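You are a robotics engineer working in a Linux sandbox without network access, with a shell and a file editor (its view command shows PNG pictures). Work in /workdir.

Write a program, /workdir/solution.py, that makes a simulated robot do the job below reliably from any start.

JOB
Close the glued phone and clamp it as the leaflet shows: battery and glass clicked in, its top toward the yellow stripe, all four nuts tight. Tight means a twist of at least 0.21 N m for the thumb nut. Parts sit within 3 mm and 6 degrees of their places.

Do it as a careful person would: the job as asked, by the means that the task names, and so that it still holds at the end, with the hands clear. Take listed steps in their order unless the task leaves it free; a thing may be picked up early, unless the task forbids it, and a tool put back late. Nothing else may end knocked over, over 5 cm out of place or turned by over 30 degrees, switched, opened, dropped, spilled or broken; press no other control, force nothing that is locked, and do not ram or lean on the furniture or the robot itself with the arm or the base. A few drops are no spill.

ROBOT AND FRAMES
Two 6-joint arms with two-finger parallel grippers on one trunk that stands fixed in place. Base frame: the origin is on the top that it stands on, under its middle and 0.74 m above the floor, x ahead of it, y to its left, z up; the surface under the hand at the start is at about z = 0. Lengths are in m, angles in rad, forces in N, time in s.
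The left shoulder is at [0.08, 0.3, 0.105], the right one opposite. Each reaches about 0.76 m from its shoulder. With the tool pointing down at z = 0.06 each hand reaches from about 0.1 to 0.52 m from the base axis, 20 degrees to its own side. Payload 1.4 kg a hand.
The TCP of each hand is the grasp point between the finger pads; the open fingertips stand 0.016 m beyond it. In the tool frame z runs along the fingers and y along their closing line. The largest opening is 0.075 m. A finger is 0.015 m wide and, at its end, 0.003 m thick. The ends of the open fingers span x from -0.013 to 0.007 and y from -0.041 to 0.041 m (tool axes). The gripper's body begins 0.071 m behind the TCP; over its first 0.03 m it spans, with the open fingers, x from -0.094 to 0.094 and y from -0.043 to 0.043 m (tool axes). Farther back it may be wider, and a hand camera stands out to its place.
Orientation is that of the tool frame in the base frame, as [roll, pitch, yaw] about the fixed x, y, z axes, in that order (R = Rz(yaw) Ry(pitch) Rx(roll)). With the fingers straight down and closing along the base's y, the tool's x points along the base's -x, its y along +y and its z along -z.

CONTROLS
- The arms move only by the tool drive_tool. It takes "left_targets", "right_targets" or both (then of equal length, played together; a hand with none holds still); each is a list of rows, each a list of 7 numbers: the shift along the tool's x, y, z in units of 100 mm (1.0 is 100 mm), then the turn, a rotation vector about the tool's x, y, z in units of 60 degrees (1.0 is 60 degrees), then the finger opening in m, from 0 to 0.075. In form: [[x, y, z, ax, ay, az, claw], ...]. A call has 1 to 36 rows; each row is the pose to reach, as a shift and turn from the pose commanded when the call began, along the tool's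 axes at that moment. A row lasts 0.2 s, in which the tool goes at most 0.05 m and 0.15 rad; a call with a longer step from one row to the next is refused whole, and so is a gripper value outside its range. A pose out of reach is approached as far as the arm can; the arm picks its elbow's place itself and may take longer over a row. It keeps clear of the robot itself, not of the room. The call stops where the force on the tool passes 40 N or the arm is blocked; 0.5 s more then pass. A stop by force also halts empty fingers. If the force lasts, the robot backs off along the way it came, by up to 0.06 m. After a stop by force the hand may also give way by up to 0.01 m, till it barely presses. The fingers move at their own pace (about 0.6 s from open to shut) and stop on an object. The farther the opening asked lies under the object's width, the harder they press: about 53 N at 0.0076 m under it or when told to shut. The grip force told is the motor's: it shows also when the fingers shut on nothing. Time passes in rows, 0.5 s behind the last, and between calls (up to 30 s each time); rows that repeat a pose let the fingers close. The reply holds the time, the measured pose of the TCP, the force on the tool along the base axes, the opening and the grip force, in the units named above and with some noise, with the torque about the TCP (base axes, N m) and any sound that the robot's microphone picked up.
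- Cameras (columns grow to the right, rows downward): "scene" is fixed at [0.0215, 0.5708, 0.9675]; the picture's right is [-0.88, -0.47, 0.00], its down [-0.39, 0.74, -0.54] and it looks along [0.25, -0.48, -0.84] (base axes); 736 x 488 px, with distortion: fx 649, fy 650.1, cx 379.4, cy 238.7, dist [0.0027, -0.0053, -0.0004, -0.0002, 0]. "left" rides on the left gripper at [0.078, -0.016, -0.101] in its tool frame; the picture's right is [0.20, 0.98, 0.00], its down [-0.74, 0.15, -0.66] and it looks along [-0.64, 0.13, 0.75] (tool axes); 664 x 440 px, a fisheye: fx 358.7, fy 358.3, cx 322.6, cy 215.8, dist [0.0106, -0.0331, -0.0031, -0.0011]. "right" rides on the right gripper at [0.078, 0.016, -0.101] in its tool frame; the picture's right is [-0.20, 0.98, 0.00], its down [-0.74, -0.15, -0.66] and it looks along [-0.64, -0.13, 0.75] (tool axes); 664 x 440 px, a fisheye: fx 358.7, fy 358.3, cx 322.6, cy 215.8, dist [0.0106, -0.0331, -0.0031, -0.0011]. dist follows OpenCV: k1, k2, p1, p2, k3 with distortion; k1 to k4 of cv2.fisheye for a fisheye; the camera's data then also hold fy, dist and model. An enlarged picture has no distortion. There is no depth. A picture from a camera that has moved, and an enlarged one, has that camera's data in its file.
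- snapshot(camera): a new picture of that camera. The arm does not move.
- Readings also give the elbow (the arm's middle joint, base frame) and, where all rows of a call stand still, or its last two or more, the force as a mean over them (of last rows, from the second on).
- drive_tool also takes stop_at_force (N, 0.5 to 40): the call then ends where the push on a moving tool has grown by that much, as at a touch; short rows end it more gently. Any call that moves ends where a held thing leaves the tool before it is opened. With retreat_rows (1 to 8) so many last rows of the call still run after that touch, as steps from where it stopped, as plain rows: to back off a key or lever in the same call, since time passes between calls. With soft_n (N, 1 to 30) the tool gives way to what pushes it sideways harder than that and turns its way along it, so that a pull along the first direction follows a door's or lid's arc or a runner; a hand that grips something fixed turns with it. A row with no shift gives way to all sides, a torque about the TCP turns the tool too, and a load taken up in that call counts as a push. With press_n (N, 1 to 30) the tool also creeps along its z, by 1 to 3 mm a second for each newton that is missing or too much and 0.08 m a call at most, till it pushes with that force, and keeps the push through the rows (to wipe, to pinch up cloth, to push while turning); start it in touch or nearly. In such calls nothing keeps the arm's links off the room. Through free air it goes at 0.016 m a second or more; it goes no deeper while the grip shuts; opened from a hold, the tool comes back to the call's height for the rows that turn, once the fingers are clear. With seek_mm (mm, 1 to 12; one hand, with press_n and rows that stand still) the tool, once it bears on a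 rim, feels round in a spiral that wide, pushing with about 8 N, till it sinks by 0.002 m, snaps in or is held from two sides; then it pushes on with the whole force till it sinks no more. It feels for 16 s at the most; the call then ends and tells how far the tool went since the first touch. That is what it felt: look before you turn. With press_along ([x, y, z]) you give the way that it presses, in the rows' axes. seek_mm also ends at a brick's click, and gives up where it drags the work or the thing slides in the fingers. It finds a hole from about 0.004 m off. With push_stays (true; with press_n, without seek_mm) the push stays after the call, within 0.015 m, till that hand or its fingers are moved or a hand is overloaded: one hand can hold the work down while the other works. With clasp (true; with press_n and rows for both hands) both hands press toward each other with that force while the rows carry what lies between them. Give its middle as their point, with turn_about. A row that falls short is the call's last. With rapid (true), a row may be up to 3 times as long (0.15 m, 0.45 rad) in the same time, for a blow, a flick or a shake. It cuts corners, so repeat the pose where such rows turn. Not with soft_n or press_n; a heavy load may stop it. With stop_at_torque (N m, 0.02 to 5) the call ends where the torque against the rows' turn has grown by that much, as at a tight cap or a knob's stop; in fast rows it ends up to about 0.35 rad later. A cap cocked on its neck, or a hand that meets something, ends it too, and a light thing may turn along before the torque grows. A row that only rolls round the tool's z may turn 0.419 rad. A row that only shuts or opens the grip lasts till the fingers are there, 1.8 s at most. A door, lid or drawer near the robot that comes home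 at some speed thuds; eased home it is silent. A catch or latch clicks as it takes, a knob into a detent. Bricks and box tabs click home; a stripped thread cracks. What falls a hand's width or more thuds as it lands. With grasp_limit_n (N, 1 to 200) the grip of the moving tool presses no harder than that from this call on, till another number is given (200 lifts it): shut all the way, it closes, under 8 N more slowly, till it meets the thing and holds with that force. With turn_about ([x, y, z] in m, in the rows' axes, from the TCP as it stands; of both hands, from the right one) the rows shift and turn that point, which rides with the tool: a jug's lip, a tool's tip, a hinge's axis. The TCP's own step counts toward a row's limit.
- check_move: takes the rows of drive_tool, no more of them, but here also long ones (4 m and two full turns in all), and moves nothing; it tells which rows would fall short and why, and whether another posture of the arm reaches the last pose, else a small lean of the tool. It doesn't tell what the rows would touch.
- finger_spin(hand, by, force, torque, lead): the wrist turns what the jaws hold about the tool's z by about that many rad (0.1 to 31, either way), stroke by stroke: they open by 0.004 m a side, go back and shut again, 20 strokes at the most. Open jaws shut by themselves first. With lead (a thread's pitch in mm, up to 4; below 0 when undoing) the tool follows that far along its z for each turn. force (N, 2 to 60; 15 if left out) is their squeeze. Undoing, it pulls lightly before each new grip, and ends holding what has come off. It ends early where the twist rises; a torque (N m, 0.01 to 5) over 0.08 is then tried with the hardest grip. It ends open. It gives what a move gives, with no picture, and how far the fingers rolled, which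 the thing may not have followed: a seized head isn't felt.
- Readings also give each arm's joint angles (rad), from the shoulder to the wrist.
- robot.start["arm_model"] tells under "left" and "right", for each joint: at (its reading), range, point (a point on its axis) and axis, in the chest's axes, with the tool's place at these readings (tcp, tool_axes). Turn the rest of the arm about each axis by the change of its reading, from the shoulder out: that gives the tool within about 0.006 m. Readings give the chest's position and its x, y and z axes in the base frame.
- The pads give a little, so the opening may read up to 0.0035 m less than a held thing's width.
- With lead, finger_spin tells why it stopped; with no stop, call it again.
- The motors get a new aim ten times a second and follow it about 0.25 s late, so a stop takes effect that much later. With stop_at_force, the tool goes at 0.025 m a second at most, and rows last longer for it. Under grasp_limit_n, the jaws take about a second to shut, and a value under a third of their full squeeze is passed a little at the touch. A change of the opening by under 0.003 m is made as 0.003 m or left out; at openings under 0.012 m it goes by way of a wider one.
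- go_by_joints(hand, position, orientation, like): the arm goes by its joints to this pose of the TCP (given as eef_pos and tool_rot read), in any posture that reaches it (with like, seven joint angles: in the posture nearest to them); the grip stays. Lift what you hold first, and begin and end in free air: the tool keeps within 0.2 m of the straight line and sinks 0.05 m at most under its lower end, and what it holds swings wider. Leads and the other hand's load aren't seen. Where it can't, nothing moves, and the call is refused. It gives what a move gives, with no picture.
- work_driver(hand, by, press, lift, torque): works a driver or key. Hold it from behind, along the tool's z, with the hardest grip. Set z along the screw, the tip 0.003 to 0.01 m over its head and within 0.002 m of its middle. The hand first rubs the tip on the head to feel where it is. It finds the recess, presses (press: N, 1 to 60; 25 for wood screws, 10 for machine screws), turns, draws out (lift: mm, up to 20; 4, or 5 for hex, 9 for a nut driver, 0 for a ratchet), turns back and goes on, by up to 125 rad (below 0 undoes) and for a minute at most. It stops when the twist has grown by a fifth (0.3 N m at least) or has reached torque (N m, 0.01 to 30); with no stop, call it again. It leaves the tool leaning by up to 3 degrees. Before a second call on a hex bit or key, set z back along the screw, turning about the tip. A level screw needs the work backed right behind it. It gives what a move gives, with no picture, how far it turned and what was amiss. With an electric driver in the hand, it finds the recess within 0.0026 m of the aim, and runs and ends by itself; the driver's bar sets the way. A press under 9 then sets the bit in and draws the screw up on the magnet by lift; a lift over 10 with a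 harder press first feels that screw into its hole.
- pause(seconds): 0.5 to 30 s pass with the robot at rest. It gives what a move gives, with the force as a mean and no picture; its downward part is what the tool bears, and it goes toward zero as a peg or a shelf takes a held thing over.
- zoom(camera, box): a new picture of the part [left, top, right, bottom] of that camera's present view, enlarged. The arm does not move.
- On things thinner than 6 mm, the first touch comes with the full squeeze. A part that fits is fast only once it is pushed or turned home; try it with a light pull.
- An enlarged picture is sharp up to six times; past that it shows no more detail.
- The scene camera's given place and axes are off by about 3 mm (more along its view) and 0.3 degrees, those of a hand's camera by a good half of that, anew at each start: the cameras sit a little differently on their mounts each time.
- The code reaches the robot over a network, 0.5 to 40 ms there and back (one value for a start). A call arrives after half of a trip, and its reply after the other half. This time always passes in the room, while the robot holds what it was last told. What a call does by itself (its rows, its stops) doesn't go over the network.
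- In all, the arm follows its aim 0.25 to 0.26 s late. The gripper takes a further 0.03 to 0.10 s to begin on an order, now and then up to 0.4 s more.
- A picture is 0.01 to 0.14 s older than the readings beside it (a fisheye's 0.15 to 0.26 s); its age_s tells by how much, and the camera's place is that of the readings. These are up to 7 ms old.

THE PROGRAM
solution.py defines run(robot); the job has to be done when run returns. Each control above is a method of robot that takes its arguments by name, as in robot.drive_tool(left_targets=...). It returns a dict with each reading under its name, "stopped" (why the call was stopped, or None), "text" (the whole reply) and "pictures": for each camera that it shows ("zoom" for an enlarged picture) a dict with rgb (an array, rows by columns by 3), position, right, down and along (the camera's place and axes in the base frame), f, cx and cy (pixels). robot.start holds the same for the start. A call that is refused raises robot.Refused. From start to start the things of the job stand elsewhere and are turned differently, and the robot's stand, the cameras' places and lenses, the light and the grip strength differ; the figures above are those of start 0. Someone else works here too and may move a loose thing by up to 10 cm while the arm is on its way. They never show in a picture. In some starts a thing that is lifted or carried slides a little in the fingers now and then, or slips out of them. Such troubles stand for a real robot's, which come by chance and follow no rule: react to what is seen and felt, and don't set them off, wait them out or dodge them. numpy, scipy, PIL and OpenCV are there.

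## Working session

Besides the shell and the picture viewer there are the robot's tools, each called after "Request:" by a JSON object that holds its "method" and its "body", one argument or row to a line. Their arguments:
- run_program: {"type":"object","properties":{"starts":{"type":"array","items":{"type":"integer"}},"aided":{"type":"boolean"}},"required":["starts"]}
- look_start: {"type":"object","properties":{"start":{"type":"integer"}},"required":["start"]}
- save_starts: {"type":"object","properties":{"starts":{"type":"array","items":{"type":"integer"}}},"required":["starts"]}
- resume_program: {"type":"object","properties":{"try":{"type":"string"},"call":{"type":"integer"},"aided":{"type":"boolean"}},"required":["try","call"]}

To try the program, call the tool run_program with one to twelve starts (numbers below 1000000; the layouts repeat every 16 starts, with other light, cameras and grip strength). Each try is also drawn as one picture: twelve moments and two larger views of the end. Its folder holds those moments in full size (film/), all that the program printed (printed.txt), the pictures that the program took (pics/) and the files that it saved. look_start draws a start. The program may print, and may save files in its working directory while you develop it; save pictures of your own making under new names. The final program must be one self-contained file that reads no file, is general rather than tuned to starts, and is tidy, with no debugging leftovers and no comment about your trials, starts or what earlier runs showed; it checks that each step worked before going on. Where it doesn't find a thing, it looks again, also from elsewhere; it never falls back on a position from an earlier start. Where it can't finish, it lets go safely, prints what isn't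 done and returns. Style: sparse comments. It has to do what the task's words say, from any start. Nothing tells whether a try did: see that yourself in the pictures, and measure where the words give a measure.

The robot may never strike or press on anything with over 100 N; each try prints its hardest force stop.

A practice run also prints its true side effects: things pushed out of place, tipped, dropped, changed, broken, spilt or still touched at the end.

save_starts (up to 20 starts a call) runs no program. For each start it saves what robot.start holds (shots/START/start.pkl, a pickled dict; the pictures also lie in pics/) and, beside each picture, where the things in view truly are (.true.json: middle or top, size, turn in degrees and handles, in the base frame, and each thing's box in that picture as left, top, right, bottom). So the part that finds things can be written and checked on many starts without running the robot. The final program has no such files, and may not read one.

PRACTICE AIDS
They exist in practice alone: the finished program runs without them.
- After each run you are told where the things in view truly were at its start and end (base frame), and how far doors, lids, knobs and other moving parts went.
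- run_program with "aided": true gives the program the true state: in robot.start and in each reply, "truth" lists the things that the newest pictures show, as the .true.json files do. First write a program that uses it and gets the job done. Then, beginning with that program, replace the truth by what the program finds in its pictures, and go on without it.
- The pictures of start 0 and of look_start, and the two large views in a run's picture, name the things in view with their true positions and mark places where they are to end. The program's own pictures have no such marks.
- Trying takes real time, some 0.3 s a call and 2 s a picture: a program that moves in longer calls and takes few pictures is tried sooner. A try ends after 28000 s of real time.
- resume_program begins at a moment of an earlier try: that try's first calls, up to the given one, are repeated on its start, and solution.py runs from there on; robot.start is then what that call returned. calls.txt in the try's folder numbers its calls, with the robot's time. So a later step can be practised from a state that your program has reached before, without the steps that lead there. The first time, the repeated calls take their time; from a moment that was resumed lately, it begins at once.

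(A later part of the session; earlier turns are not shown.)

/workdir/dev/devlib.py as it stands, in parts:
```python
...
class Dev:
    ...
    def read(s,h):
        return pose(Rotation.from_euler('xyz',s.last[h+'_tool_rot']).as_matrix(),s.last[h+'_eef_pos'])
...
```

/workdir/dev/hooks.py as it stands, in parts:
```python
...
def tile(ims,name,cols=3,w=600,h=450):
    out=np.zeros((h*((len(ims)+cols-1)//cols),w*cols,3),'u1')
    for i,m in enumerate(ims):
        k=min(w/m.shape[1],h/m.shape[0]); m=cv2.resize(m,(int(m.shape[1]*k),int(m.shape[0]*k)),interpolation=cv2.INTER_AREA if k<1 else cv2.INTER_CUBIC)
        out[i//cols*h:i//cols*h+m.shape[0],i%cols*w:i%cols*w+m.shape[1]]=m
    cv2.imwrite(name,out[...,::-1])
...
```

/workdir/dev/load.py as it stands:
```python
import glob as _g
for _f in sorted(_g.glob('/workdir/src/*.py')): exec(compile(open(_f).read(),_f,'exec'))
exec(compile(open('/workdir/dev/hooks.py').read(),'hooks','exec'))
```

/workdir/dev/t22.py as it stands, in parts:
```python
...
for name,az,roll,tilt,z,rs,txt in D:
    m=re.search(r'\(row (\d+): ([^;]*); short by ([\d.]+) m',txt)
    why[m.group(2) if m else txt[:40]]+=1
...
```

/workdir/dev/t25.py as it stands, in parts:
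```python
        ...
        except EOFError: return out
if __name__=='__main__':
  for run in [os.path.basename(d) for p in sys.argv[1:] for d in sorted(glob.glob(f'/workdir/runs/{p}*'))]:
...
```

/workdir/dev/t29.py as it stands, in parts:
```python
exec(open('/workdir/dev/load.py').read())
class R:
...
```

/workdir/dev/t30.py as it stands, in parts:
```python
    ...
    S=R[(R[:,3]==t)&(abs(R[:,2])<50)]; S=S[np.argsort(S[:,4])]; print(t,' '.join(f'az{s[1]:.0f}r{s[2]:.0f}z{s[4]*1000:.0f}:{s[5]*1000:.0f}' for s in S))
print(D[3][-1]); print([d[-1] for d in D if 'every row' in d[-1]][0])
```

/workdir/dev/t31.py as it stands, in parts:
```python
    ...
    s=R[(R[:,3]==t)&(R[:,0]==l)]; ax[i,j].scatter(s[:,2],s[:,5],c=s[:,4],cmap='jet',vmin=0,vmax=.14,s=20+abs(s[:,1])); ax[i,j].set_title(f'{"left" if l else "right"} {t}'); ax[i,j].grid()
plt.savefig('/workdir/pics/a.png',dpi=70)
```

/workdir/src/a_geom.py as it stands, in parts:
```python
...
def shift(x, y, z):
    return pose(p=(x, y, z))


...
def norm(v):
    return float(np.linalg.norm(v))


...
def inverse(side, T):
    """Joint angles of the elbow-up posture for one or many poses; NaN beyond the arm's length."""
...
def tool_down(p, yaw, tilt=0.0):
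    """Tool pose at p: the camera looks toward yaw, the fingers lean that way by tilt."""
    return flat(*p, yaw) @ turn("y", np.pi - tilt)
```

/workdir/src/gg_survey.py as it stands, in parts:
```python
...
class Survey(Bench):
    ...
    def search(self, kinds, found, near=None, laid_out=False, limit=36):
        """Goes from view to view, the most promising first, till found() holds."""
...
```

Request:
{"method": "run_program", "body": {
  "starts": [0,1,2,3,4,5],
  "aided": true
}}

```text
start 0: the program ran to its end; ended at 47 s after 666 calls; force stops 0; side effects: none; picture: runs/022_start0/film.png
truly, at the start (base frame, m): clamp base middle [0.376, 0.03, 0.03], turned -90.0 degrees; end cradle middle [0.496, 0.082, 0.011], turned 13.0 degrees; end cradle middle [0.222, 0.094, 0.011], turned -105.0 degrees; stop sleeve middle [0.36, 0.38, 0.014], turned 50.0 degrees; stop sleeve middle [0.472, 0.464, 0.014], turned 61.0 degrees; stop sleeve middle [0.255, -0.178, 0.014], turned -89.0 degrees; stop sleeve middle [0.178, -0.176, 0.014], turned 157.0 degrees; clamp bar middle [0.601, 0.401, 0.005], turned -67.0 degrees; clamp bar middle [0.368, -0.428, 0.005], turned -69.0 degrees; glued phone middle [0.408, 0.26, 0.016], turned -88.0 degrees; pressure pad middle [0.516, -0.329, 0.013], turned -178.0 degrees; thumb nut middle [0.201, 0.297, 0.008], turned 78.0 degrees; thumb nut middle [0.152, -0.008, 0.008], turned 117.0 degrees; thumb nut middle [0.484, -0.071, 0.008], turned -132.0 degrees; thumb nut middle [0.259, -0.104, 0.008], turned -29.0 degrees; slim battery pack middle [0.396, -0.199, 0.014], turned -92.0 degrees
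truly, at the end (base frame, m): clamp base middle [0.376, 0.03, 0.03], turned -90.0 degrees; end cradle middle [0.496, 0.082, 0.011], turned 13.0 degrees; end cradle middle [0.222, 0.094, 0.011], turned -105.0 degrees; stop sleeve middle [0.36, 0.38, 0.014], turned 50.0 degrees; stop sleeve middle [0.472, 0.464, 0.014], turned 61.0 degrees; stop sleeve middle [0.178, -0.176, 0.014], turned 157.0 degrees; clamp bar middle [0.601, 0.401, 0.005], turned -67.0 degrees; clamp bar middle [0.368, -0.428, 0.005], turned -69.0 degrees; glued phone middle [0.408, 0.26, 0.016], turned -88.0 degrees; pressure pad middle [0.516, -0.329, 0.013], turned -178.0 degrees; thumb nut middle [0.201, 0.297, 0.008], turned 78.0 degrees; thumb nut middle [0.484, -0.071, 0.008], turned -132.0 degrees; front glass middle [0.504, 0.262, 0.014], turned -88.0 degrees
g: 0.0749
left_finger_force: 0.0
left_joint angles: [0.009, 0.44, 0.0, 1.328, 1.396, 1.564, 0.009]
left_elbow: [0.1931, 0.2992, 0.344]
right_eef_pos: [0.2295, -0.3018, 0.0826]
right_tool_rot: [-3.138, 0.269, -3.138]
right_wrist_force: [0.5, -0.9, 1.1]
right_wrist_torque: [-0.02, 0.03, 0.02]
right_opening: 0.0749
right_finger_force: 0.1
right_joint angles: [-0.007, -0.487, 0.0, 2.347, 1.012, 1.571, -0.009]
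right_elbow: [-0.044, -0.299, 0.3381]
right hand out of reach, approached as far as the arm can: row 3 (row 3: the arm would meet the robot's body; short by 0.016 m and 0.0 rad)
right joints allow a turn about the tool's z of: [2.094, 0.0]
chest position: [-0.0001, 0.0, 0.1051]
chest axes: [[1.0, 0.0, 0.0], [0.0, 1.0, 0.0], [0.0, 0.0, 1.0]]
['stopped', 'text', 't', 'left_eef_pos', 'left_tool_rot', 'left_wrist_force', 'left_wrist_torque', 'left_opening', 'left_finger_force', 'left_joint angles', 'left_elbow', 'right_eef_pos', 'right_tool_rot', 'right_wrist_force', 'right_wrist_torque', 'right_opening', 'right_finger_force', 'right_joint angles', 'right_elbow', 'right hand out of reach, approached as far as the arm can', "right joints allow a turn about the tool's z of", 'chest position', 'chest axes', 'truth', 'pictures']
short 27.4 [0. 0. 0. 0. 0. 0.] [0. 0. 0. 0. 0. 0.]
t: 28.2
left_eef_pos: [0.395, 0.2955, 0.1152]
left_tool_rot: [-3.134, -0.024, 3.141]
left_wrist_force: [-1.3, 0.5, 0.6]
left_wrist_torque: [-0.01, -0.02, 0.0]
left_opening: 0.0749
left_finger_force: 0.0
left_joint angles: [0.009, 0.44, 0.0, 1.328, 1.396, 1.564, 0.009]
left_elbow: [0.1931, 0.2992, 0.344]
right_eef_pos: [0.2296, -0.3021, 0.0826]
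right_tool_rot: [-3.138, 0.269, -3.14]
right_wrist_force: [0.2, -0.5, 1.0]
right_wrist_torque: [0.0, 0.04, -0.04]
right_opening: 0.0749
right_finger_force: 0.2
right_joint angles: [-0.009, -0.487, 0.0, 2.347, 1.012, 1.573, -0.01]
right_elbow: [-0.044, -0.299, 0.3381]
chest position: [-0.0001, 0.0, 0.1051]
chest axes: [[1.0, 0.0, 0.0], [0.0, 1.0, 0.0], [0.0, 0.0, 1.0]]
joints 28.2 [-0.1 -0.3  0.   0.   0.   0.1] [ 0.1  -0.03  0.01  0.01 -0.   -0.01]
pause 29.2 [-0.1 -0.3  0.   0.   0.   0.1] [ 0.1  -0.03  0.01  0.01 -0.   -0.01]
out 31.2 [ 0.3 -1.8  0.5  0.3 -0.4  0. ] [ 0.14  0.41 -0.59  0.54 -0.32  0.13]
side 33.5 [ 0.7 -0.9 -1.  -0.2 -0.3  0.5] [ 0.23  0.5  -0.49  0.28  0.14 -0.22]
back 35.9 [-2.2 -0.1  2.  -0.1  0.3  0.2] [ 0.11 -0.74  0.45  0.03  0.14 -0.12]
left [0.3  0.3  0.45] [-0.6   0.38 -1.51]
right [ 0.25 -0.44  0.45] [-0.14 -0.14 -1.84]

start 1: the program ran to its end; ended at 31 s after 668 calls; force stops 0; side effects: none; picture: runs/022_start1/film.png
truly, at the start (base frame, m): clamp base middle [0.39, -0.139, 0.03], turned 9.0 degrees; end cradle middle [0.183, 0.253, 0.011], turned -154.0 degrees; end cradle middle [0.175, -0.378, 0.011], turned -64.0 degrees; stop sleeve middle [0.126, -0.134, 0.014], turned 135.0 degrees; stop sleeve middle [0.315, 0.357, 0.014], turned -106.0 degrees; stop sleeve middle [0.21, -0.219, 0.014], turned 19.0 degrees; stop sleeve middle [0.223, -0.49, 0.014], turned 20.0 degrees; clamp bar middle [0.429, 0.275, 0.005], turned -119.0 degrees; clamp bar middle [0.293, -0.438, 0.005], turned 22.0 degrees; glued phone middle [0.308, 0.063, 0.016], turned -79.0 degrees; pressure pad middle [0.495, -0.511, 0.013], turned -146.0 degrees; thumb nut middle [0.195, -0.139, 0.008], turned 101.0 degrees; thumb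 nut middle [0.181, 0.057, 0.008], turned -110.0 degrees; thumb nut middle [0.274, -0.292, 0.008], turned -163.0 degrees; thumb nut middle [0.146, -0.208, 0.008], turned 109.0 degrees; slim battery pack middle [0.403, -0.354, 0.014], turned -90.0 degrees
truly, at the end (base frame, m): clamp base middle [0.39, -0.139, 0.03], turned 9.0 degrees; end cradle middle [0.183, 0.253, 0.011], turned -154.0 degrees; end cradle middle [0.175, -0.378, 0.011], turned -64.0 degrees; stop sleeve middle [0.126, -0.134, 0.014], turned 135.0 degrees; stop sleeve middle [0.315, 0.357, 0.014], turned -106.0 degrees; stop sleeve middle [0.21, -0.219, 0.014], turned 19.0 degrees; stop sleeve middle [0.223, -0.49, 0.014], turned 20.0 degrees; clamp bar middle [0.429, 0.275, 0.005], turned -119.0 degrees; glued phone middle [0.308, 0.063, 0.016], turned -79.0 degrees; pressure pad middle [0.495, -0.511, 0.013], turned -146.0 degrees; thumb nut middle [0.195, -0.139, 0.008], turned 101.0 degrees; thumb nut middle [0.181, 0.057, 0.008], turned -110.0 degrees; thumb nut middle [0.274, -0.292, 0.008], turned -163.0 degrees; thumb nut middle [0.146, -0.208, 0.008], turned 109.0 degrees; slim battery pack middle [0.403, -0.354, 0.014], turned -90.0 degrees; front glass middle [0.402, 0.082, 0.014], turned -79.0 degrees
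.0749
left_finger_force: 0.1
left_joint angles: [0.009, 0.438, 0.0, 1.333, 1.382, 1.567, 0.01]
left_elbow: [0.1919, 0.299, 0.3439]
right_eef_pos: [0.2317, -0.3009, 0.081]
right_tool_rot: [-3.14, 0.271, -3.14]
right_wrist_force: [2.5, -1.5, 0.8]
right_wrist_torque: [-0.01, -0.01, 0.01]
right_opening: 0.0749
right_finger_force: 0.1
right_joint angles: [-0.003, -0.48, 0.0, 2.351, 1.0, 1.573, -0.003]
right_elbow: [-0.042, -0.3, 0.3389]
right hand out of reach, approached as far as the arm can: row 3 (row 3: the arm would meet the robot's body; short by 0.017 m and 0.0 rad)
right joints allow a turn about the tool's z of: [2.094, 0.0]
chest position: [-0.0001, -0.0001, 0.1049]
chest axes: [[1.0, 0.0, 0.0], [0.0, 1.0, 0.0], [0.0, 0.0, 1.0]]
['stopped', 'text', 't', 'left_eef_pos', 'left_tool_rot', 'left_wrist_force', 'left_wrist_torque', 'left_opening', 'left_finger_force', 'left_joint angles', 'left_elbow', 'right_eef_pos', 'right_tool_rot', 'right_wrist_force', 'right_wrist_torque', 'right_opening', 'right_finger_force', 'right_joint angles', 'right_elbow', 'right hand out of reach, approached as far as the arm can', "right joints allow a turn about the tool's z of", 'chest position', 'chest axes', 'truth', 'pictures']
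short 11.5 [0. 0. 0. 0. 0. 0.] [0. 0. 0. 0. 0. 0.]
t: 12.2
left_eef_pos: [0.3973, 0.2959, 0.1142]
left_tool_rot: [-3.138, -0.012, -3.14]
left_wrist_force: [-0.2, -1.4, 0.1]
left_wrist_torque: [-0.01, 0.02, -0.03]
left_opening: 0.0749
left_finger_force: 0.0
left_joint angles: [0.009, 0.438, 0.0, 1.333, 1.382, 1.567, 0.01]
left_elbow: [0.1919, 0.299, 0.3439]
right_eef_pos: [0.2319, -0.3011, 0.081]
right_tool_rot: [-3.138, 0.272, -3.14]
right_wrist_force: [1.3, -0.4, -0.4]
right_wrist_torque: [-0.02, 0.01, -0.02]
right_opening: 0.0749
right_finger_force: 0.0
right_joint angles: [-0.003, -0.48, 0.0, 2.351, 0.998, 1.573, -0.005]
right_elbow: [-0.042, -0.3, 0.3389]
chest position: [-0.0001, -0.0001, 0.1049]
chest axes: [[1.0, 0.0, 0.0], [0.0, 1.0, 0.0], [0.0, 0.0, 1.0]]
joints 12.2 [-0.2 -0.2  0.1  0.1 -0.1  0. ] [-0.04  0.01 -0.01  0.06 -0.13 -0.04]
pause 13.2 [-0.2 -0.2  0.2  0.1 -0.1  0. ] [-0.04  0.01 -0.03  0.08 -0.13 -0.04]
out 15.2 [ 0.5 -0.8 -0.4  0.3 -0.7 -0.1] [-0.03  0.73 -0.74  0.66 -0.32  0.08]
side 17.5 [-0.4 -0.3 -2.5 -0.1 -0.8  0.4] [ 0.12  0.67 -0.33  0.45  0.09 -0.25]
back 19.8 [ 0.7  1.  -0.6 -0.1  0.1  0.1] [-0.09  0.03  0.06 -0.22  0.14 -0.15]
left [0.3  0.3  0.45] [-0.15  0.68 -1.92]
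right [ 0.25 -0.44  0.45] [-0.5  -0.7  -1.33]

start 2: the program ran to its end; ended at 26 s after 655 calls; force stops 0; side effects: none; picture: runs/022_start2/film.png
truly, at the start (base frame, m): clamp base middle [0.438, -0.102, 0.03], turned 163.0 degrees; end cradle middle [0.234, 0.033, 0.011], turned -168.0 degrees; end cradle middle [0.154, -0.151, 0.011], turned -80.0 degrees; stop sleeve middle [0.374, 0.026, 0.014], turned 99.0 degrees; stop sleeve middle [0.61, 0.271, 0.014], turned -105.0 degrees; stop sleeve middle [0.127, -0.396, 0.014], turned -4.0 degrees; clamp bar middle [0.48, 0.381, 0.005], turned 37.0 degrees; clamp bar middle [0.32, -0.416, 0.005], turned -90.0 degrees; glued phone middle [0.39, 0.155, 0.016], turned -89.0 degrees; pressure pad middle [0.435, -0.486, 0.013], turned 34.0 degrees; thumb nut middle [0.279, -0.192, 0.008], turned -52.0 degrees; thumb nut middle [0.264, 0.212, 0.008], turned 122.0 degrees; thumb nut middle [0.174, -0.309, 0.008], turned -55.0 degrees; thumb nut middle [0.172, -0.507, 0.008], turned 18.0 degrees; slim battery pack middle [0.378, -0.303, 0.014], turned -89.0 degrees; front glass middle [0.486, 0.157, 0.014], turned -89.0 degrees
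truly, at the end (base frame, m): clamp base middle [0.438, -0.102, 0.03], turned 163.0 degrees; end cradle middle [0.234, 0.033, 0.011], turned -168.0 degrees; end cradle middle [0.154, -0.151, 0.011], turned -80.0 degrees; stop sleeve middle [0.374, 0.026, 0.014], turned 99.0 degrees; stop sleeve middle [0.61, 0.271, 0.014], turned -105.0 degrees; stop sleeve middle [0.127, -0.396, 0.014], turned -4.0 degrees; clamp bar middle [0.48, 0.381, 0.005], turned 37.0 degrees; clamp bar middle [0.32, -0.416, 0.005], turned -90.0 degrees; glued phone middle [0.39, 0.155, 0.016], turned -89.0 degrees; pressure pad middle [0.435, -0.486, 0.013], turned 34.0 degrees; thumb nut middle [0.279, -0.192, 0.008], turned -52.0 degrees; thumb nut middle [0.264, 0.212, 0.008], turned 122.0 degrees; thumb nut middle [0.174, -0.309, 0.008], turned -55.0 degrees; thumb nut middle [0.172, -0.507, 0.008], turned 18.0 degrees; slim battery pack middle [0.378, -0.303, 0.014], turned -89.0 degrees; front glass middle [0.486, 0.157, 0.014], turned -89.0 degrees
opening: 0.0749
left_finger_force: 0.2
left_joint angles: [0.007, 0.445, 0.0, 1.278, 1.433, 1.562, 0.009]
left_elbow: [0.1942, 0.299, 0.3429]
right_eef_pos: [0.234, -0.3007, 0.0785]
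right_tool_rot: [-3.14, 0.272, 3.138]
right_wrist_force: [1.5, -0.1, 0.9]
right_wrist_torque: [0.04, -0.02, 0.03]
right_opening: 0.0749
right_finger_force: 0.1
right_joint angles: [-0.002, -0.471, 0.0, 2.356, 0.984, 1.573, 0.002]
right_elbow: [-0.04, -0.3001, 0.3403]
right hand out of reach, approached as far as the arm can: row 3 (row 3: the arm would meet the robot's body; short by 0.019 m and 0.0 rad)
right joints allow a turn about the tool's z of: [2.094, 0.0]
chest position: [0.0, -0.0001, 0.1049]
chest axes: [[1.0, 0.0, 0.0], [0.0, 1.0, 0.0], [0.0, 0.0, 1.0]]
['stopped', 'text', 't', 'left_eef_pos', 'left_tool_rot', 'left_wrist_force', 'left_wrist_torque', 'left_opening', 'left_finger_force', 'left_joint angles', 'left_elbow', 'right_eef_pos', 'right_tool_rot', 'right_wrist_force', 'right_wrist_torque', 'right_opening', 'right_finger_force', 'right_joint angles', 'right_elbow', 'right hand out of reach, approached as far as the arm can', "right joints allow a turn about the tool's z of", 'chest position', 'chest axes', 'truth', 'pictures']
short 7.5 [0. 0. 0. 0. 0. 0.] [0. 0. 0. 0. 0. 0.]
t: 8.2
left_eef_pos: [0.3976, 0.2957, 0.1259]
left_tool_rot: [-3.133, -0.014, 3.142]
left_wrist_force: [-0.1, 0.6, 0.7]
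left_wrist_torque: [-0.02, 0.0, 0.01]
left_opening: 0.0749
left_finger_force: 0.0
left_joint angles: [0.007, 0.445, 0.0, 1.278, 1.433, 1.562, 0.009]
left_elbow: [0.1942, 0.299, 0.3429]
right_eef_pos: [0.234, -0.301, 0.0784]
right_tool_rot: [-3.14, 0.271, 3.136]
right_wrist_force: [-0.1, 0.1, -0.6]
right_wrist_torque: [-0.02, -0.02, 0.02]
right_opening: 0.0749
right_finger_force: 0.0
right_joint angles: [-0.003, -0.469, 0.0, 2.356, 0.986, 1.573, 0.002]
right_elbow: [-0.04, -0.3001, 0.3403]
chest position: [0.0, -0.0001, 0.1049]
chest axes: [[1.0, 0.0, 0.0], [0.0, 1.0, 0.0], [0.0, 0.0, 1.0]]
joints 8.2 [ 0.  -0.3  0.1  0.   0.1  0.1] [ 0.1  -0.06  0.02 -0.01 -0.   -0.02]
pause 9.2 [ 0.  -0.3  0.1  0.   0.1  0.1] [ 0.1  -0.06  0.02 -0.01 -0.   -0.02]
out 11.2 [ 1.7 -0.2  0.6  0.2 -0.2  0.4] [-0.01  0.56 -0.84  0.47 -0.2  -0.45]
side 13.5 [ 2.   0.4 -3.  -0.5 -0.1 -0.1] [ 0.09  0.57 -0.17 -0.27  0.45  0.16]
back 15.8 [-2.   1.2  0.2  0.1  0.2  0.1] [-0.23 -0.62  0.72 -0.3  -0.09 -0.34]
left [0.3  0.3  0.45] [-0.01 -0.03 -0.94]
right [ 0.25 -0.44  0.45] [ 0.74  1.04 -0.01]

start 3: the program ran to its end; ended at 52 s after 663 calls; force stops 0; side effects: none; picture: runs/022_start3/film.png
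truly, at the start (base frame, m): clamp base middle [0.409, 0.011, 0.03], turned 7.0 degrees; end cradle middle [0.203, 0.437, 0.011], turned -5.0 degrees; end cradle middle [0.253, 0.177, 0.011], turned 122.0 degrees; stop sleeve middle [0.365, 0.43, 0.014], turned 147.0 degrees; stop sleeve middle [0.456, 0.427, 0.014], turned -115.0 degrees; stop sleeve middle [0.292, -0.407, 0.014], turned 81.0 degrees; stop sleeve middle [0.226, -0.308, 0.014], turned 48.0 degrees; clamp bar middle [0.297, 0.558, 0.005], turned 155.0 degrees; clamp bar middle [0.167, -0.179, 0.005], turned -41.0 degrees; glued phone middle [0.384, 0.262, 0.016], turned -92.0 degrees; pressure pad middle [0.429, -0.412, 0.013], turned -113.0 degrees; thumb nut middle [0.264, -0.081, 0.008], turned -87.0 degrees; thumb nut middle [0.433, 0.127, 0.008], turned 129.0 degrees; thumb nut middle [0.201, 0.099, 0.008], turned 176.0 degrees; thumb nut middle [0.279, -0.331, 0.008], turned 35.0 degrees; slim battery pack middle [0.4, -0.234, 0.014], turned -81.0 degrees
truly, at the end (base frame, m): clamp base middle [0.409, 0.011, 0.03], turned 7.0 degrees; end cradle middle [0.203, 0.437, 0.011], turned -5.0 degrees; end cradle middle [0.253, 0.177, 0.011], turned 122.0 degrees; stop sleeve middle [0.365, 0.43, 0.014], turned 147.0 degrees; stop sleeve middle [0.456, 0.427, 0.014], turned -115.0 degrees; stop sleeve middle [0.292, -0.407, 0.014], turned 81.0 degrees; stop sleeve middle [0.226, -0.308, 0.014], turned 48.0 degrees; clamp bar middle [0.297, 0.558, 0.005], turned 155.0 degrees; clamp bar middle [0.167, -0.179, 0.005], turned -41.0 degrees; glued phone middle [0.384, 0.262, 0.016], turned -92.0 degrees; pressure pad middle [0.429, -0.412, 0.013], turned -113.0 degrees; thumb nut middle [0.264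, -0.081, 0.008], turned -87.0 degrees; thumb nut middle [0.433, 0.127, 0.008], turned 129.0 degrees; thumb nut middle [0.279, -0.331, 0.008], turned 35.0 degrees; slim battery pack middle [0.4, -0.234, 0.014], turned -81.0 degrees; front glass middle [0.48, 0.26, 0.014], turned -92.0 degrees
ening: 0.0751
left_finger_force: 0.0
left_joint angles: [0.009, 0.44, 0.0, 1.328, 1.382, 1.566, 0.009]
left_elbow: [0.193, 0.299, 0.344]
right_eef_pos: [0.2305, -0.2991, 0.0824]
right_tool_rot: [-3.14, 0.269, -3.14]
right_wrist_force: [1.8, -0.5, 0.6]
right_wrist_torque: [-0.02, -0.05, 0.01]
right_opening: 0.0751
right_finger_force: 0.0
right_joint angles: [0.009, -0.483, 0.0, 2.346, 1.011, 1.574, 0.007]
right_elbow: [-0.043, -0.3011, 0.3392]
right hand out of reach, approached as far as the arm can: row 3 (row 3: the arm would meet the robot's body; short by 0.016 m and 0.0 rad)
right joints allow a turn about the tool's z of: [2.094, 0.0]
chest position: [0.0001, 0.0001, 0.105]
chest axes: [[1.0, 0.0, 0.0], [0.0, 1.0, 0.0], [0.0, 0.0, 1.0]]
['stopped', 'text', 't', 'left_eef_pos', 'left_tool_rot', 'left_wrist_force', 'left_wrist_torque', 'left_opening', 'left_finger_force', 'left_joint angles', 'left_elbow', 'right_eef_pos', 'right_tool_rot', 'right_wrist_force', 'right_wrist_torque', 'right_opening', 'right_finger_force', 'right_joint angles', 'right_elbow', 'right hand out of reach, approached as far as the arm can', "right joints allow a turn about the tool's z of", 'chest position', 'chest axes', 'truth', 'pictures']
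short 32.4 [0. 0. 0. 0. 0. 0.] [0. 0. 0. 0. 0. 0.]
t: 33.2
left_eef_pos: [0.3984, 0.2956, 0.1147]
left_tool_rot: [-3.137, -0.009, -3.142]
left_wrist_force: [0.8, 0.2, 0.0]
left_wrist_torque: [0.02, 0.0, 0.0]
left_opening: 0.0751
left_finger_force: 0.1
left_joint angles: [0.009, 0.44, 0.0, 1.328, 1.382, 1.566, 0.009]
left_elbow: [0.193, 0.299, 0.344]
right_eef_pos: [0.2306, -0.2992, 0.0824]
right_tool_rot: [-3.14, 0.269, -3.14]
right_wrist_force: [0.1, 0.5, -0.4]
right_wrist_torque: [-0.04, -0.01, -0.03]
right_opening: 0.0751
right_finger_force: 0.0
right_joint angles: [0.007, -0.483, 0.0, 2.346, 1.011, 1.574, 0.007]
right_elbow: [-0.043, -0.3011, 0.3392]
chest position: [0.0001, 0.0001, 0.105]
chest axes: [[1.0, 0.0, 0.0], [0.0, 1.0, 0.0], [0.0, 0.0, 1.0]]
joints 33.2 [-0.1 -0.1  0.   0.   0.   0. ] [ 0.03 -0.03  0.01  0.01  0.01  0.03]
pause 34.2 [-0.1 -0.2  0.   0.   0.   0. ] [ 0.07 -0.02  0.01  0.01  0.02  0.07]
out 36.2 [ 2.5  0.7  0.7  0.4 -0.4  0.1] [-0.32  0.91 -1.25  0.7  -0.43 -0.37]
side 38.5 [ 0.4 -1.7 -0.3 -0.1 -0.4  0. ] [ 0.29  0.63 -0.84  0.64  0.11  0.24]
back 40.9 [-1.3  0.8  1.3 -0.2  0.3 -0. ] [-0.04 -0.56  0.38 -0.11  0.2  -0.04]
left [0.3  0.3  0.45] [-0.03 -0.09 -0.49]
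right [ 0.25 -0.44  0.45] [-0.17  0.03 -0.27]

start 4: the program ran to its end; ended at 30 s after 666 calls; force stops 0; side effects: none; picture: runs/022_start4/film.png
truly, at the start (base frame, m): clamp base middle [0.406, -0.15, 0.03], turned -94.0 degrees; end cradle middle [0.203, -0.044, 0.011], turned 24.0 degrees; end cradle middle [0.232, -0.455, 0.011], turned 168.0 degrees; stop sleeve middle [0.219, -0.227, 0.014], turned 126.0 degrees; stop sleeve middle [0.24, 0.038, 0.014], turned -170.0 degrees; stop sleeve middle [0.227, -0.352, 0.014], turned -114.0 degrees; clamp bar middle [0.364, 0.292, 0.005], turned 54.0 degrees; clamp bar middle [0.094, -0.487, 0.005], turned -152.0 degrees; glued phone middle [0.412, 0.065, 0.016], turned -92.0 degrees; pressure pad middle [0.345, -0.495, 0.016], turned -69.0 degrees; thumb nut middle [0.264, -0.174, 0.008], turned 160.0 degrees; thumb nut middle [0.316, 0.008, 0.008], turned 1.0 degrees; thumb nut middle [0.429, -0.632, 0.008], turned -148.0 degrees; thumb nut middle [0.292, -0.252, 0.008], turned -99.0 degrees; slim battery pack middle [0.368, -0.373, 0.014], turned -88.0 degrees; front glass middle [0.508, 0.061, 0.014], turned -92.0 degrees
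truly, at the end (base frame, m): clamp base middle [0.406, -0.15, 0.03], turned -94.0 degrees; end cradle middle [0.203, -0.044, 0.011], turned 24.0 degrees; end cradle middle [0.232, -0.455, 0.011], turned 168.0 degrees; stop sleeve middle [0.219, -0.227, 0.014], turned 126.0 degrees; stop sleeve middle [0.24, 0.038, 0.014], turned -170.0 degrees; stop sleeve middle [0.227, -0.352, 0.014], turned -114.0 degrees; stop sleeve middle [0.551, -0.519, 0.014], turned 136.0 degrees; clamp bar middle [0.364, 0.292, 0.005], turned 54.0 degrees; clamp bar middle [0.094, -0.487, 0.005], turned -152.0 degrees; glued phone middle [0.412, 0.065, 0.016], turned -92.0 degrees; pressure pad middle [0.345, -0.495, 0.016], turned -69.0 degrees; thumb nut middle [0.264, -0.174, 0.008], turned 160.0 degrees; thumb nut middle [0.316, 0.008, 0.008], turned 1.0 degrees; thumb nut middle [0.429, -0.632, 0.008], turned -148.0 degrees; thumb nut middle [0.292, -0.252, 0.008], turned -99.0 degrees; slim battery pack middle [0.368, -0.373, 0.014], turned -88.0 degrees
.0751
left_finger_force: 0.2
left_joint angles: [0.009, 0.445, 0.0, 1.274, 1.442, 1.562, 0.009]
left_elbow: [0.1939, 0.2991, 0.3429]
right_eef_pos: [0.2328, -0.3003, 0.0806]
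right_tool_rot: [-3.138, 0.276, 3.138]
right_wrist_force: [0.7, 0.4, 1.1]
right_wrist_torque: [0.03, 0.0, 0.02]
right_opening: 0.0751
right_finger_force: 0.2
right_joint angles: [0.002, -0.48, 0.0, 2.353, 0.993, 1.576, 0.005]
right_elbow: [-0.042, -0.3, 0.339]
right hand out of reach, approached as far as the arm can: row 3 (row 3: the arm would meet the robot's body; short by 0.02 m and 0.0 rad)
right joints allow a turn about the tool's z of: [2.094, 0.0]
chest position: [-0.0002, -0.0002, 0.1051]
chest axes: [[1.0, 0.0, 0.0], [0.0, 1.0, 0.0], [0.0, 0.0, 1.0]]
['stopped', 'text', 't', 'left_eef_pos', 'left_tool_rot', 'left_wrist_force', 'left_wrist_torque', 'left_opening', 'left_finger_force', 'left_joint angles', 'left_elbow', 'right_eef_pos', 'right_tool_rot', 'right_wrist_force', 'right_wrist_torque', 'right_opening', 'right_finger_force', 'right_joint angles', 'right_elbow', 'right hand out of reach, approached as far as the arm can', "right joints allow a turn about the tool's z of", 'chest position', 'chest axes', 'truth', 'pictures']
short 11.3 [0. 0. 0. 0. 0. 0.] [0. 0. 0. 0. 0. 0.]
t: 12.1
left_eef_pos: [0.3963, 0.2956, 0.1269]
left_tool_rot: [-3.134, -0.019, -3.142]
left_wrist_force: [-0.1, 0.0, 0.8]
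left_wrist_torque: [0.04, 0.01, 0.0]
left_opening: 0.0751
left_finger_force: 0.1
left_joint angles: [0.009, 0.445, 0.0, 1.274, 1.442, 1.562, 0.009]
left_elbow: [0.1939, 0.2991, 0.3429]
right_eef_pos: [0.2329, -0.3004, 0.0805]
right_tool_rot: [-3.136, 0.274, 3.138]
right_wrist_force: [-0.3, -0.8, -0.4]
right_wrist_torque: [-0.01, -0.01, 0.0]
right_opening: 0.0751
right_finger_force: 0.0
right_joint angles: [0.002, -0.478, 0.0, 2.351, 0.993, 1.576, 0.005]
right_elbow: [-0.0411, -0.2999, 0.339]
chest position: [-0.0002, -0.0002, 0.1051]
chest axes: [[1.0, 0.0, 0.0], [0.0, 1.0, 0.0], [0.0, 0.0, 1.0]]
joints 12.1 [-0.1 -0.1  0.1  0.1  0.1 -0. ] [-0.08 -0.15  0.06 -0.03 -0.13 -0.07]
pause 13.1 [-0.1  0.   0.1  0.   0.1 -0. ] [ 0.   -0.15  0.06 -0.03  0.    0.  ]
out 15.0 [ 1.1  1.  -1.4  0.  -0.2 -0.1] [-0.19  0.48 -0.24  0.01 -0.03 -0.12]
side 17.3 [ 2.2 -1.2 -2.  -0.2  0.   0.1] [ 0.24  0.54 -0.38 -0.17  0.2   0.13]
back 19.6 [-2.   1.6 -3.5  0.   0.1  0.1] [-0.28 -0.57  1.51 -1.07 -0.04 -0.39]
left [0.3  0.3  0.45] [-0.09 -0.4  -0.95]
right [ 0.25 -0.44  0.44] [ 0.74  1.24 -1.09]

start 5: the program ran to its end; ended at 26 s after 675 calls; force stops 0; side effects: none; picture: runs/022_start5/film.png
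truly, at the start (base frame, m): clamp base middle [0.326, -0.245, 0.03], turned -94.0 degrees; end cradle middle [0.123, 0.056, 0.011], turned -177.0 degrees; end cradle middle [0.165, -0.532, 0.011], turned 106.0 degrees; stop sleeve middle [0.301, 0.152, 0.014], turned -137.0 degrees; stop sleeve middle [0.223, 0.103, 0.014], turned -65.0 degrees; stop sleeve middle [0.261, -0.641, 0.014], turned -180.0 degrees; clamp bar middle [0.104, -0.128, 0.005], turned -141.0 degrees; clamp bar middle [0.513, -0.624, 0.005], turned 73.0 degrees; glued phone middle [0.302, 0.0, 0.016], turned -92.0 degrees; pressure pad middle [0.423, -0.546, 0.023], turned -76.0 degrees; thumb nut middle [0.454, -0.217, 0.008], turned -175.0 degrees; thumb nut middle [0.311, 0.229, 0.008], turned 79.0 degrees; thumb nut middle [0.2, -0.324, 0.008], turned 42.0 degrees; thumb nut middle [0.35, -0.717, 0.008], turned -9.0 degrees; slim battery pack middle [0.342, -0.481, 0.014], turned -82.0 degrees; front glass middle [0.398, -0.003, 0.014], turned -92.0 degrees
truly, at the end (base frame, m): clamp base middle [0.326, -0.245, 0.03], turned -94.0 degrees; end cradle middle [0.165, -0.532, 0.011], turned 106.0 degrees; stop sleeve middle [0.301, 0.152, 0.014], turned -137.0 degrees; stop sleeve middle [0.223, 0.103, 0.014], turned -65.0 degrees; stop sleeve middle [0.21, -0.201, 0.014], turned 106.0 degrees; stop sleeve middle [0.261, -0.641, 0.014], turned -180.0 degrees; clamp bar middle [0.513, -0.624, 0.005], turned 73.0 degrees; glued phone middle [0.302, 0.0, 0.016], turned -92.0 degrees; pressure pad middle [0.423, -0.546, 0.023], turned -76.0 degrees; thumb nut middle [0.454, -0.217, 0.008], turned -175.0 degrees; thumb nut middle [0.311, 0.229, 0.008], turned 79.0 degrees; thumb nut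 middle [0.2, -0.324, 0.008], turned 42.0 degrees; thumb nut middle [0.35, -0.717, 0.008], turned -9.0 degrees; slim battery pack middle [0.342, -0.481, 0.014], turned -82.0 degrees; front glass middle [0.398, -0.003, 0.014], turned -92.0 degrees
0.03]
left_opening: 0.0749
left_finger_force: 0.0
left_joint angles: [0.007, 0.445, 0.0, 1.265, 1.457, 1.566, 0.009]
left_elbow: [0.194, 0.299, 0.3427]
right_eef_pos: [0.2362, -0.3003, 0.0831]
right_tool_rot: [3.141, 0.288, 3.142]
right_wrist_force: [4.7, -1.1, 5.0]
right_wrist_torque: [0.09, 1.13, 0.05]
right_opening: 0.0749
right_finger_force: 0.0
right_joint angles: [-0.002, -0.48, 0.0, 2.342, 0.99, 1.571, -0.002]
right_elbow: [-0.0421, -0.2998, 0.339]
right hand out of reach, approached as far as the arm can: row 3 (row 3: the arm would meet the robot's body; short by 0.019 m and 0.0 rad)
right joints allow a turn about the tool's z of: [2.094, 0.0]
chest position: [-0.0, -0.0, 0.105]
chest axes: [[1.0, 0.0, 0.0], [0.0, 1.0, 0.0], [0.0, 0.0, 1.0]]
['stopped', 'text', 't', 'left_eef_pos', 'left_tool_rot', 'left_wrist_force', 'left_wrist_torque', 'left_opening', 'left_finger_force', 'left_joint angles', 'left_elbow', 'right_eef_pos', 'right_tool_rot', 'right_wrist_force', 'right_wrist_torque', 'right_opening', 'right_finger_force', 'right_joint angles', 'right_elbow', 'right hand out of reach, approached as far as the arm can', "right joints allow a turn about the tool's z of", 'chest position', 'chest axes', 'truth', 'pictures']
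short 7.4 [0. 0. 0. 0. 0. 0.] [0. 0. 0. 0. 0. 0.]
t: 8.1
left_eef_pos: [0.394, 0.2965, 0.1291]
left_tool_rot: [-3.138, -0.028, -3.14]
left_wrist_force: [-0.1, 0.5, 0.4]
left_wrist_torque: [-0.01, 0.0, 0.02]
left_opening: 0.0749
left_finger_force: 0.1
left_joint angles: [0.007, 0.445, 0.0, 1.265, 1.457, 1.566, 0.009]
left_elbow: [0.194, 0.299, 0.3427]
right_eef_pos: [0.2364, -0.3, 0.0834]
right_tool_rot: [-3.141, 0.29, -3.14]
right_wrist_force: [-0.2, 0.4, 1.3]
right_wrist_torque: [-0.01, 0.27, -0.05]
right_opening: 0.0749
right_finger_force: 0.0
right_joint angles: [-0.002, -0.48, 0.0, 2.342, 0.99, 1.569, -0.002]
right_elbow: [-0.0421, -0.2998, 0.339]
chest position: [-0.0, -0.0, 0.105]
chest axes: [[1.0, 0.0, 0.0], [0.0, 1.0, 0.0], [0.0, 0.0, 1.0]]
joints 8.1 [-0.3  0.3 -0.2  0.  -0.1 -0.1] [-0.16  0.08  0.02  0.02 -0.1  -0.09]
pause 9.1 [-0.3  0.3 -0.2  0.1 -0.1 -0. ] [-0.17  0.08  0.02  0.02 -0.11 -0.15]
out 11.1 [ 2.4 -0.4 -1.6  0.3 -0.3  0.1] [-0.05  0.78 -0.6   0.07 -0.29 -0.18]
side 13.4 [ 2.1 -1.9 -3.  -0.  -0.1  0.2] [ 0.29  0.58 -0.2  -0.3   0.04  0.05]
back 15.7 [-0.1  1.5  0.3 -0.   0.4  0.4] [-0.19 -0.4   0.38 -0.39  0.03 -0.59]
left [0.3  0.3  0.45] [ 0.19  0.76 -1.21]
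right [ 0.25 -0.44  0.45] [ 0.49  1.34 -0.01]
```

```bash
cd /workdir; cat > dev/t32.py <<'E'
exec(open('/workdir/dev/load.py').read())
import re,collections
from scipy.optimize import least_squares
D=[d for f in _g.glob('/workdir/runs/022_*/probe.pkl') for d in pickle.load(open(f,'rb'))]
why=collections.Counter(); B=[]; F=[]
for name,az,roll,tilt,z,w,rs,txt in D:
    m=re.search(r'\(row (\d+): ([^;]*); short by ([\d.]+) m',txt); g=1 if name=='left' else -1
    why[m.group(2) if m else txt[:40]]+=1
    if m and 'body' in m.group(2) and int(m.group(1))>4: B.append((g,g*az,g*roll,tilt,z,rs[int(m.group(1))-4]+float(m.group(3)),w))
    elif 'every row' in txt: F.append((g,g*az,g*roll,tilt,z,rs[-1],w))
n0=len(B); R=np.vstack([B,F])
T=np.array([tool_down([r[5]*np.cos(r[1]*DEG),r[5]*np.sin(r[1]*DEG),r[4]],(r[1]+r[2])*DEG,r[3]*DEG)@shift(0,0,-TIP) for r in R])
Q=inverse('left',shift(0.06,0.3,0)@T)
def plot(x,y,c,name,xr,yr,cr):
    im=np.full((360,560,3),255,'u1')
    col=cv2.applyColorMap(np.clip((c-cr[0])/(cr[1]-cr[0])*255,0,255).astype('u1')[:,None],cv2.COLORMAP_JET)[:,0]
    for a,b,k in zip(x,y,col): cv2.circle(im,(int((a-xr[0])/(xr[1]-xr[0])*560),int(360-(b-yr[0])/(yr[1]-yr[0])*360)),3,k[::-1].tolist(),-1)
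    cv2.putText(im,name,(5,15),0,.5,(0,0,0)); return im
if __name__=='__main__':
    print(why,n0,len(F)); ims=[]
    for lo,hi in ((-42,-30),(-30,-15),(-15,0),(0,10),(10,22),(22,35)):
        s=R[:n0][(R[:n0,3]>lo)&(R[:n0,3]<hi)]; ims.append(plot(s[:,2],s[:,5],s[:,4],f'{lo} {hi}',(-120,120),(0.04,0.27),(0,0.15)))
    tile(ims,'/workdir/pics/a.png',3,560,360)
E
python3 dev/t32.py
```

```text
Counter({"the arm would meet the robot's body": 3308, 'every row is in reach': 517, 'joint 6 at its end (1 is at the shoulder)': 87, 'joint 4 at its end (1 is at the shoulder)': 6, 'joint 4, 6 at its end (1 is at the shoulder)': 3}) 2959 517
```

View /workdir/pics/a.png

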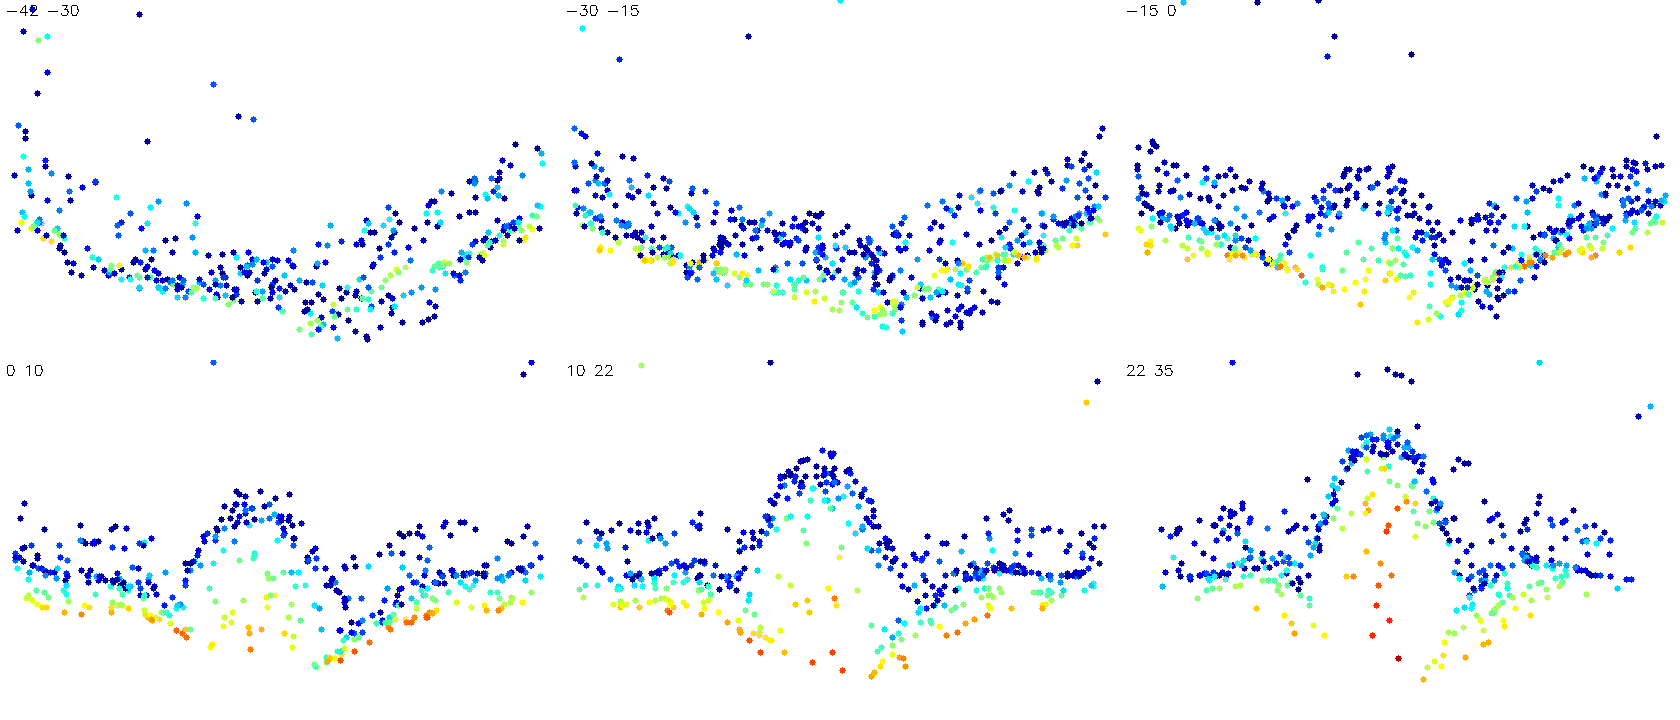

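```bash
cd /workdir; cat > dev/t33.py <<'E'
__name__='x'
exec(open('/workdir/dev/t32.py').read())
keep=np.r_[R[:n0,5]<0.232,np.ones(len(R)-n0,bool)]; n0=keep[:n0].sum(); R,T,Q=R[keep],T[keep],Q[keep]
sub=np.random.default_rng(0).permutation(len(R))
W=R[:,6]*500
def parts(p,nf,ns,I):
    a,b,c,u0,ru,rc,hc=p[:7]; S=p[7:].reshape(-1,4); t=T[I]; q=Q[I]
    Fg,Sy,As=S[:nf],S[nf:nf+ns],S[nf+ns:]
    C=np.vstack([Fg[:,:3],Fg[:,:3]*[1,-1,1],Sy[:,:3],Sy[:,:3]*[1,-1,1],As[:,:3]])[None].repeat(len(t),0); rad=np.r_[Fg[:,3],Fg[:,3],Sy[:,3],Sy[:,3],As[:,3]]
    C[:,:nf,1]+=W[I,None]; C[:,nf:2*nf,1]-=W[I,None]
    X=C@np.swapaxes(t[:,:3,:3],1,2)+t[:,None,:3,3]*1000
    dd=np.stack([abs(X[...,0])-a,abs(X[...,1])-b,X[...,2]-c]); box=np.linalg.norm(np.maximum(dd,0),axis=0)+np.minimum(dd.max(0),0)
    ca,sa=np.cos(q[:,:1]),np.sin(q[:,:1]); u=X[...,0]*ca+X[...,1]*sa-20; v=-X[...,0]*sa+X[...,1]*ca; w=X[...,2]-105
    k=np.clip(u*np.sin(q[:,1:2])+w*np.cos(q[:,1:2]),u0,264); up=np.sqrt((u-k*np.sin(q[:,1:2]))**2+v**2+(w-k*np.cos(q[:,1:2]))**2)-ru
    col=np.sqrt(X[...,0]**2+X[...,1]**2+np.maximum(X[...,2]-hc,0)**2)-rc
    return np.stack([box,up,col],1)-rad
P0=np.array([30,95,20,0,30.,36,60])
def gap(p,nf,ns,I):
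    g=parts(p,nf,ns,I).min((1,2)); g=np.where(I>=n0,np.minimum(g,0),np.where(g>0,1.5*g,g)); return np.r_[g,0.5*(p[:7]-P0)]
rng=np.random.default_rng(0)
for nf,ns,na in ((1,2,1),(2,2,2)):
    G0=np.array([[0,3,5,15],[-20,10,-30,25]][:nf]+[[-60,35,-70,30],[-3,40,-70,30]][:ns]+[[90,-20,-115,30],[60,-15,-90,25]][:na],float); best=None
    for k in range(8):
        p=np.r_[P0+rng.normal(size=7)*5,(G0+rng.normal(size=G0.shape)*8).ravel()]; n=len(G0)
        lo=np.r_[[-100]*7,[-120,-70,-220,0]*n]; hi=np.r_[[200]*7,[130,70,30,90]*n]
        r=least_squares(gap,np.clip(p,lo+1,hi-1),bounds=(lo,hi),loss='soft_l1',f_scale=2,max_nfev=50,args=(nf,ns,sub[:1200]))
        if best is None or r.cost<best.cost: best=r
    I=np.arange(len(R)); best=least_squares(gap,best.x,bounds=(lo,hi),loss='soft_l1',f_scale=3,max_nfev=50,args=(nf,ns,I))
    g=parts(best.x,nf,ns,I).min((1,2))
    print(nf,ns,na,best.x[:7].round(),best.x[7:].reshape(-1,4).round().tolist(),np.percentile(g[:n0],[1,5,25,50,75,95,99,99.7]),flush=True)
    G=parts(best.x,nf,ns,I)[:n0]; m=G.shape[2]; print(sorted(collections.Counter((int(i//m),int(i%m)) for i in G.reshape(len(G),-1).argmin(1)).items()))
o=np.argsort(-g[:n0])[:10]; print(np.c_[R[o,:4],R[o,4:]*1000,g[o]].round())
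E
time python3 dev/t33.py
```

```text
1 2 1 [12. 82. 52. -5. 19. 13. 60.] [[7.0, 10.0, 4.0, 30.0], [-44.0, 11.0, -64.0, 82.0], [-3.0, 49.0, -55.0, 45.0], [83.0, -19.0, -134.0, 48.0]] [-14.52  -8.    -3.4   -0.94   1.4    7.44  12.95  17.15]
[((0, 0), 232), ((0, 1), 202), ((0, 2), 81), ((0, 3), 164), ((0, 4), 98), ((0, 5), 119), ((0, 6), 7), ((1, 0), 171), ((1, 1), 101), ((1, 2), 79), ((1, 3), 467), ((1, 4), 79), ((1, 5), 318), ((1, 6), 809), ((2, 0), 2)]
2 2 2 [14. 84. 58.  1. 23. 14. 60.] [[4.0, 7.0, -5.0, 30.0], [6.0, -63.0, -2.0, 28.0], [-43.0, 12.0, -69.0, 79.0], [-1.0, 54.0, -62.0, 39.0], [89.0, -16.0, -133.0, 38.0], [92.0, -38.0, -123.0, 23.0]] [-10.83  -6.59  -2.85  -0.78   1.25   4.24   8.89  12.2 ]
[((0, 0), 139), ((0, 1), 120), ((0, 2), 124), ((0, 3), 150), ((0, 4), 85), ((0, 5), 121), ((0, 6), 97), ((0, 7), 82), ((0, 8), 5), ((0, 9), 3), ((1, 0), 114), ((1, 1), 74), ((1, 2), 75), ((1, 3), 107), ((1, 4), 93), ((1, 5), 390), ((1, 6), 83), ((1, 7), 266), ((1, 8), 584), ((1, 9), 216), ((2, 3), 1)]
[[   1.  -66.  -95.  -29.   24.  232.   75.   61.]
 [   1.  -70.  -29.  -39.   31.  216.   75.   53.]
 [  -1.  -73.  -18.  -33.    9.  195.   35.   53.]
 [   1.  -55. -100.  -39.   19.  223.   75.   50.]
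 [  -1.  -75.  -12.  -40.   31.  193.   35.   46.]
 [  -1.  -64.  -57.  -39.    5.  179.   35.   36.]
 [  -1.  -53. -104.  -34.    3.  210.   35.   32.]
 [   1.  -75.   23.   32.    9.  200.   35.   13.]
 [  -1.    1.   25.   28.   22.  141.   75.   12.]
 [   1.   -7. -114.  -30.    6.  158.   35.   12.]]
real	0m15.878s
user	0m29.391s
sys	0m1.945s
```

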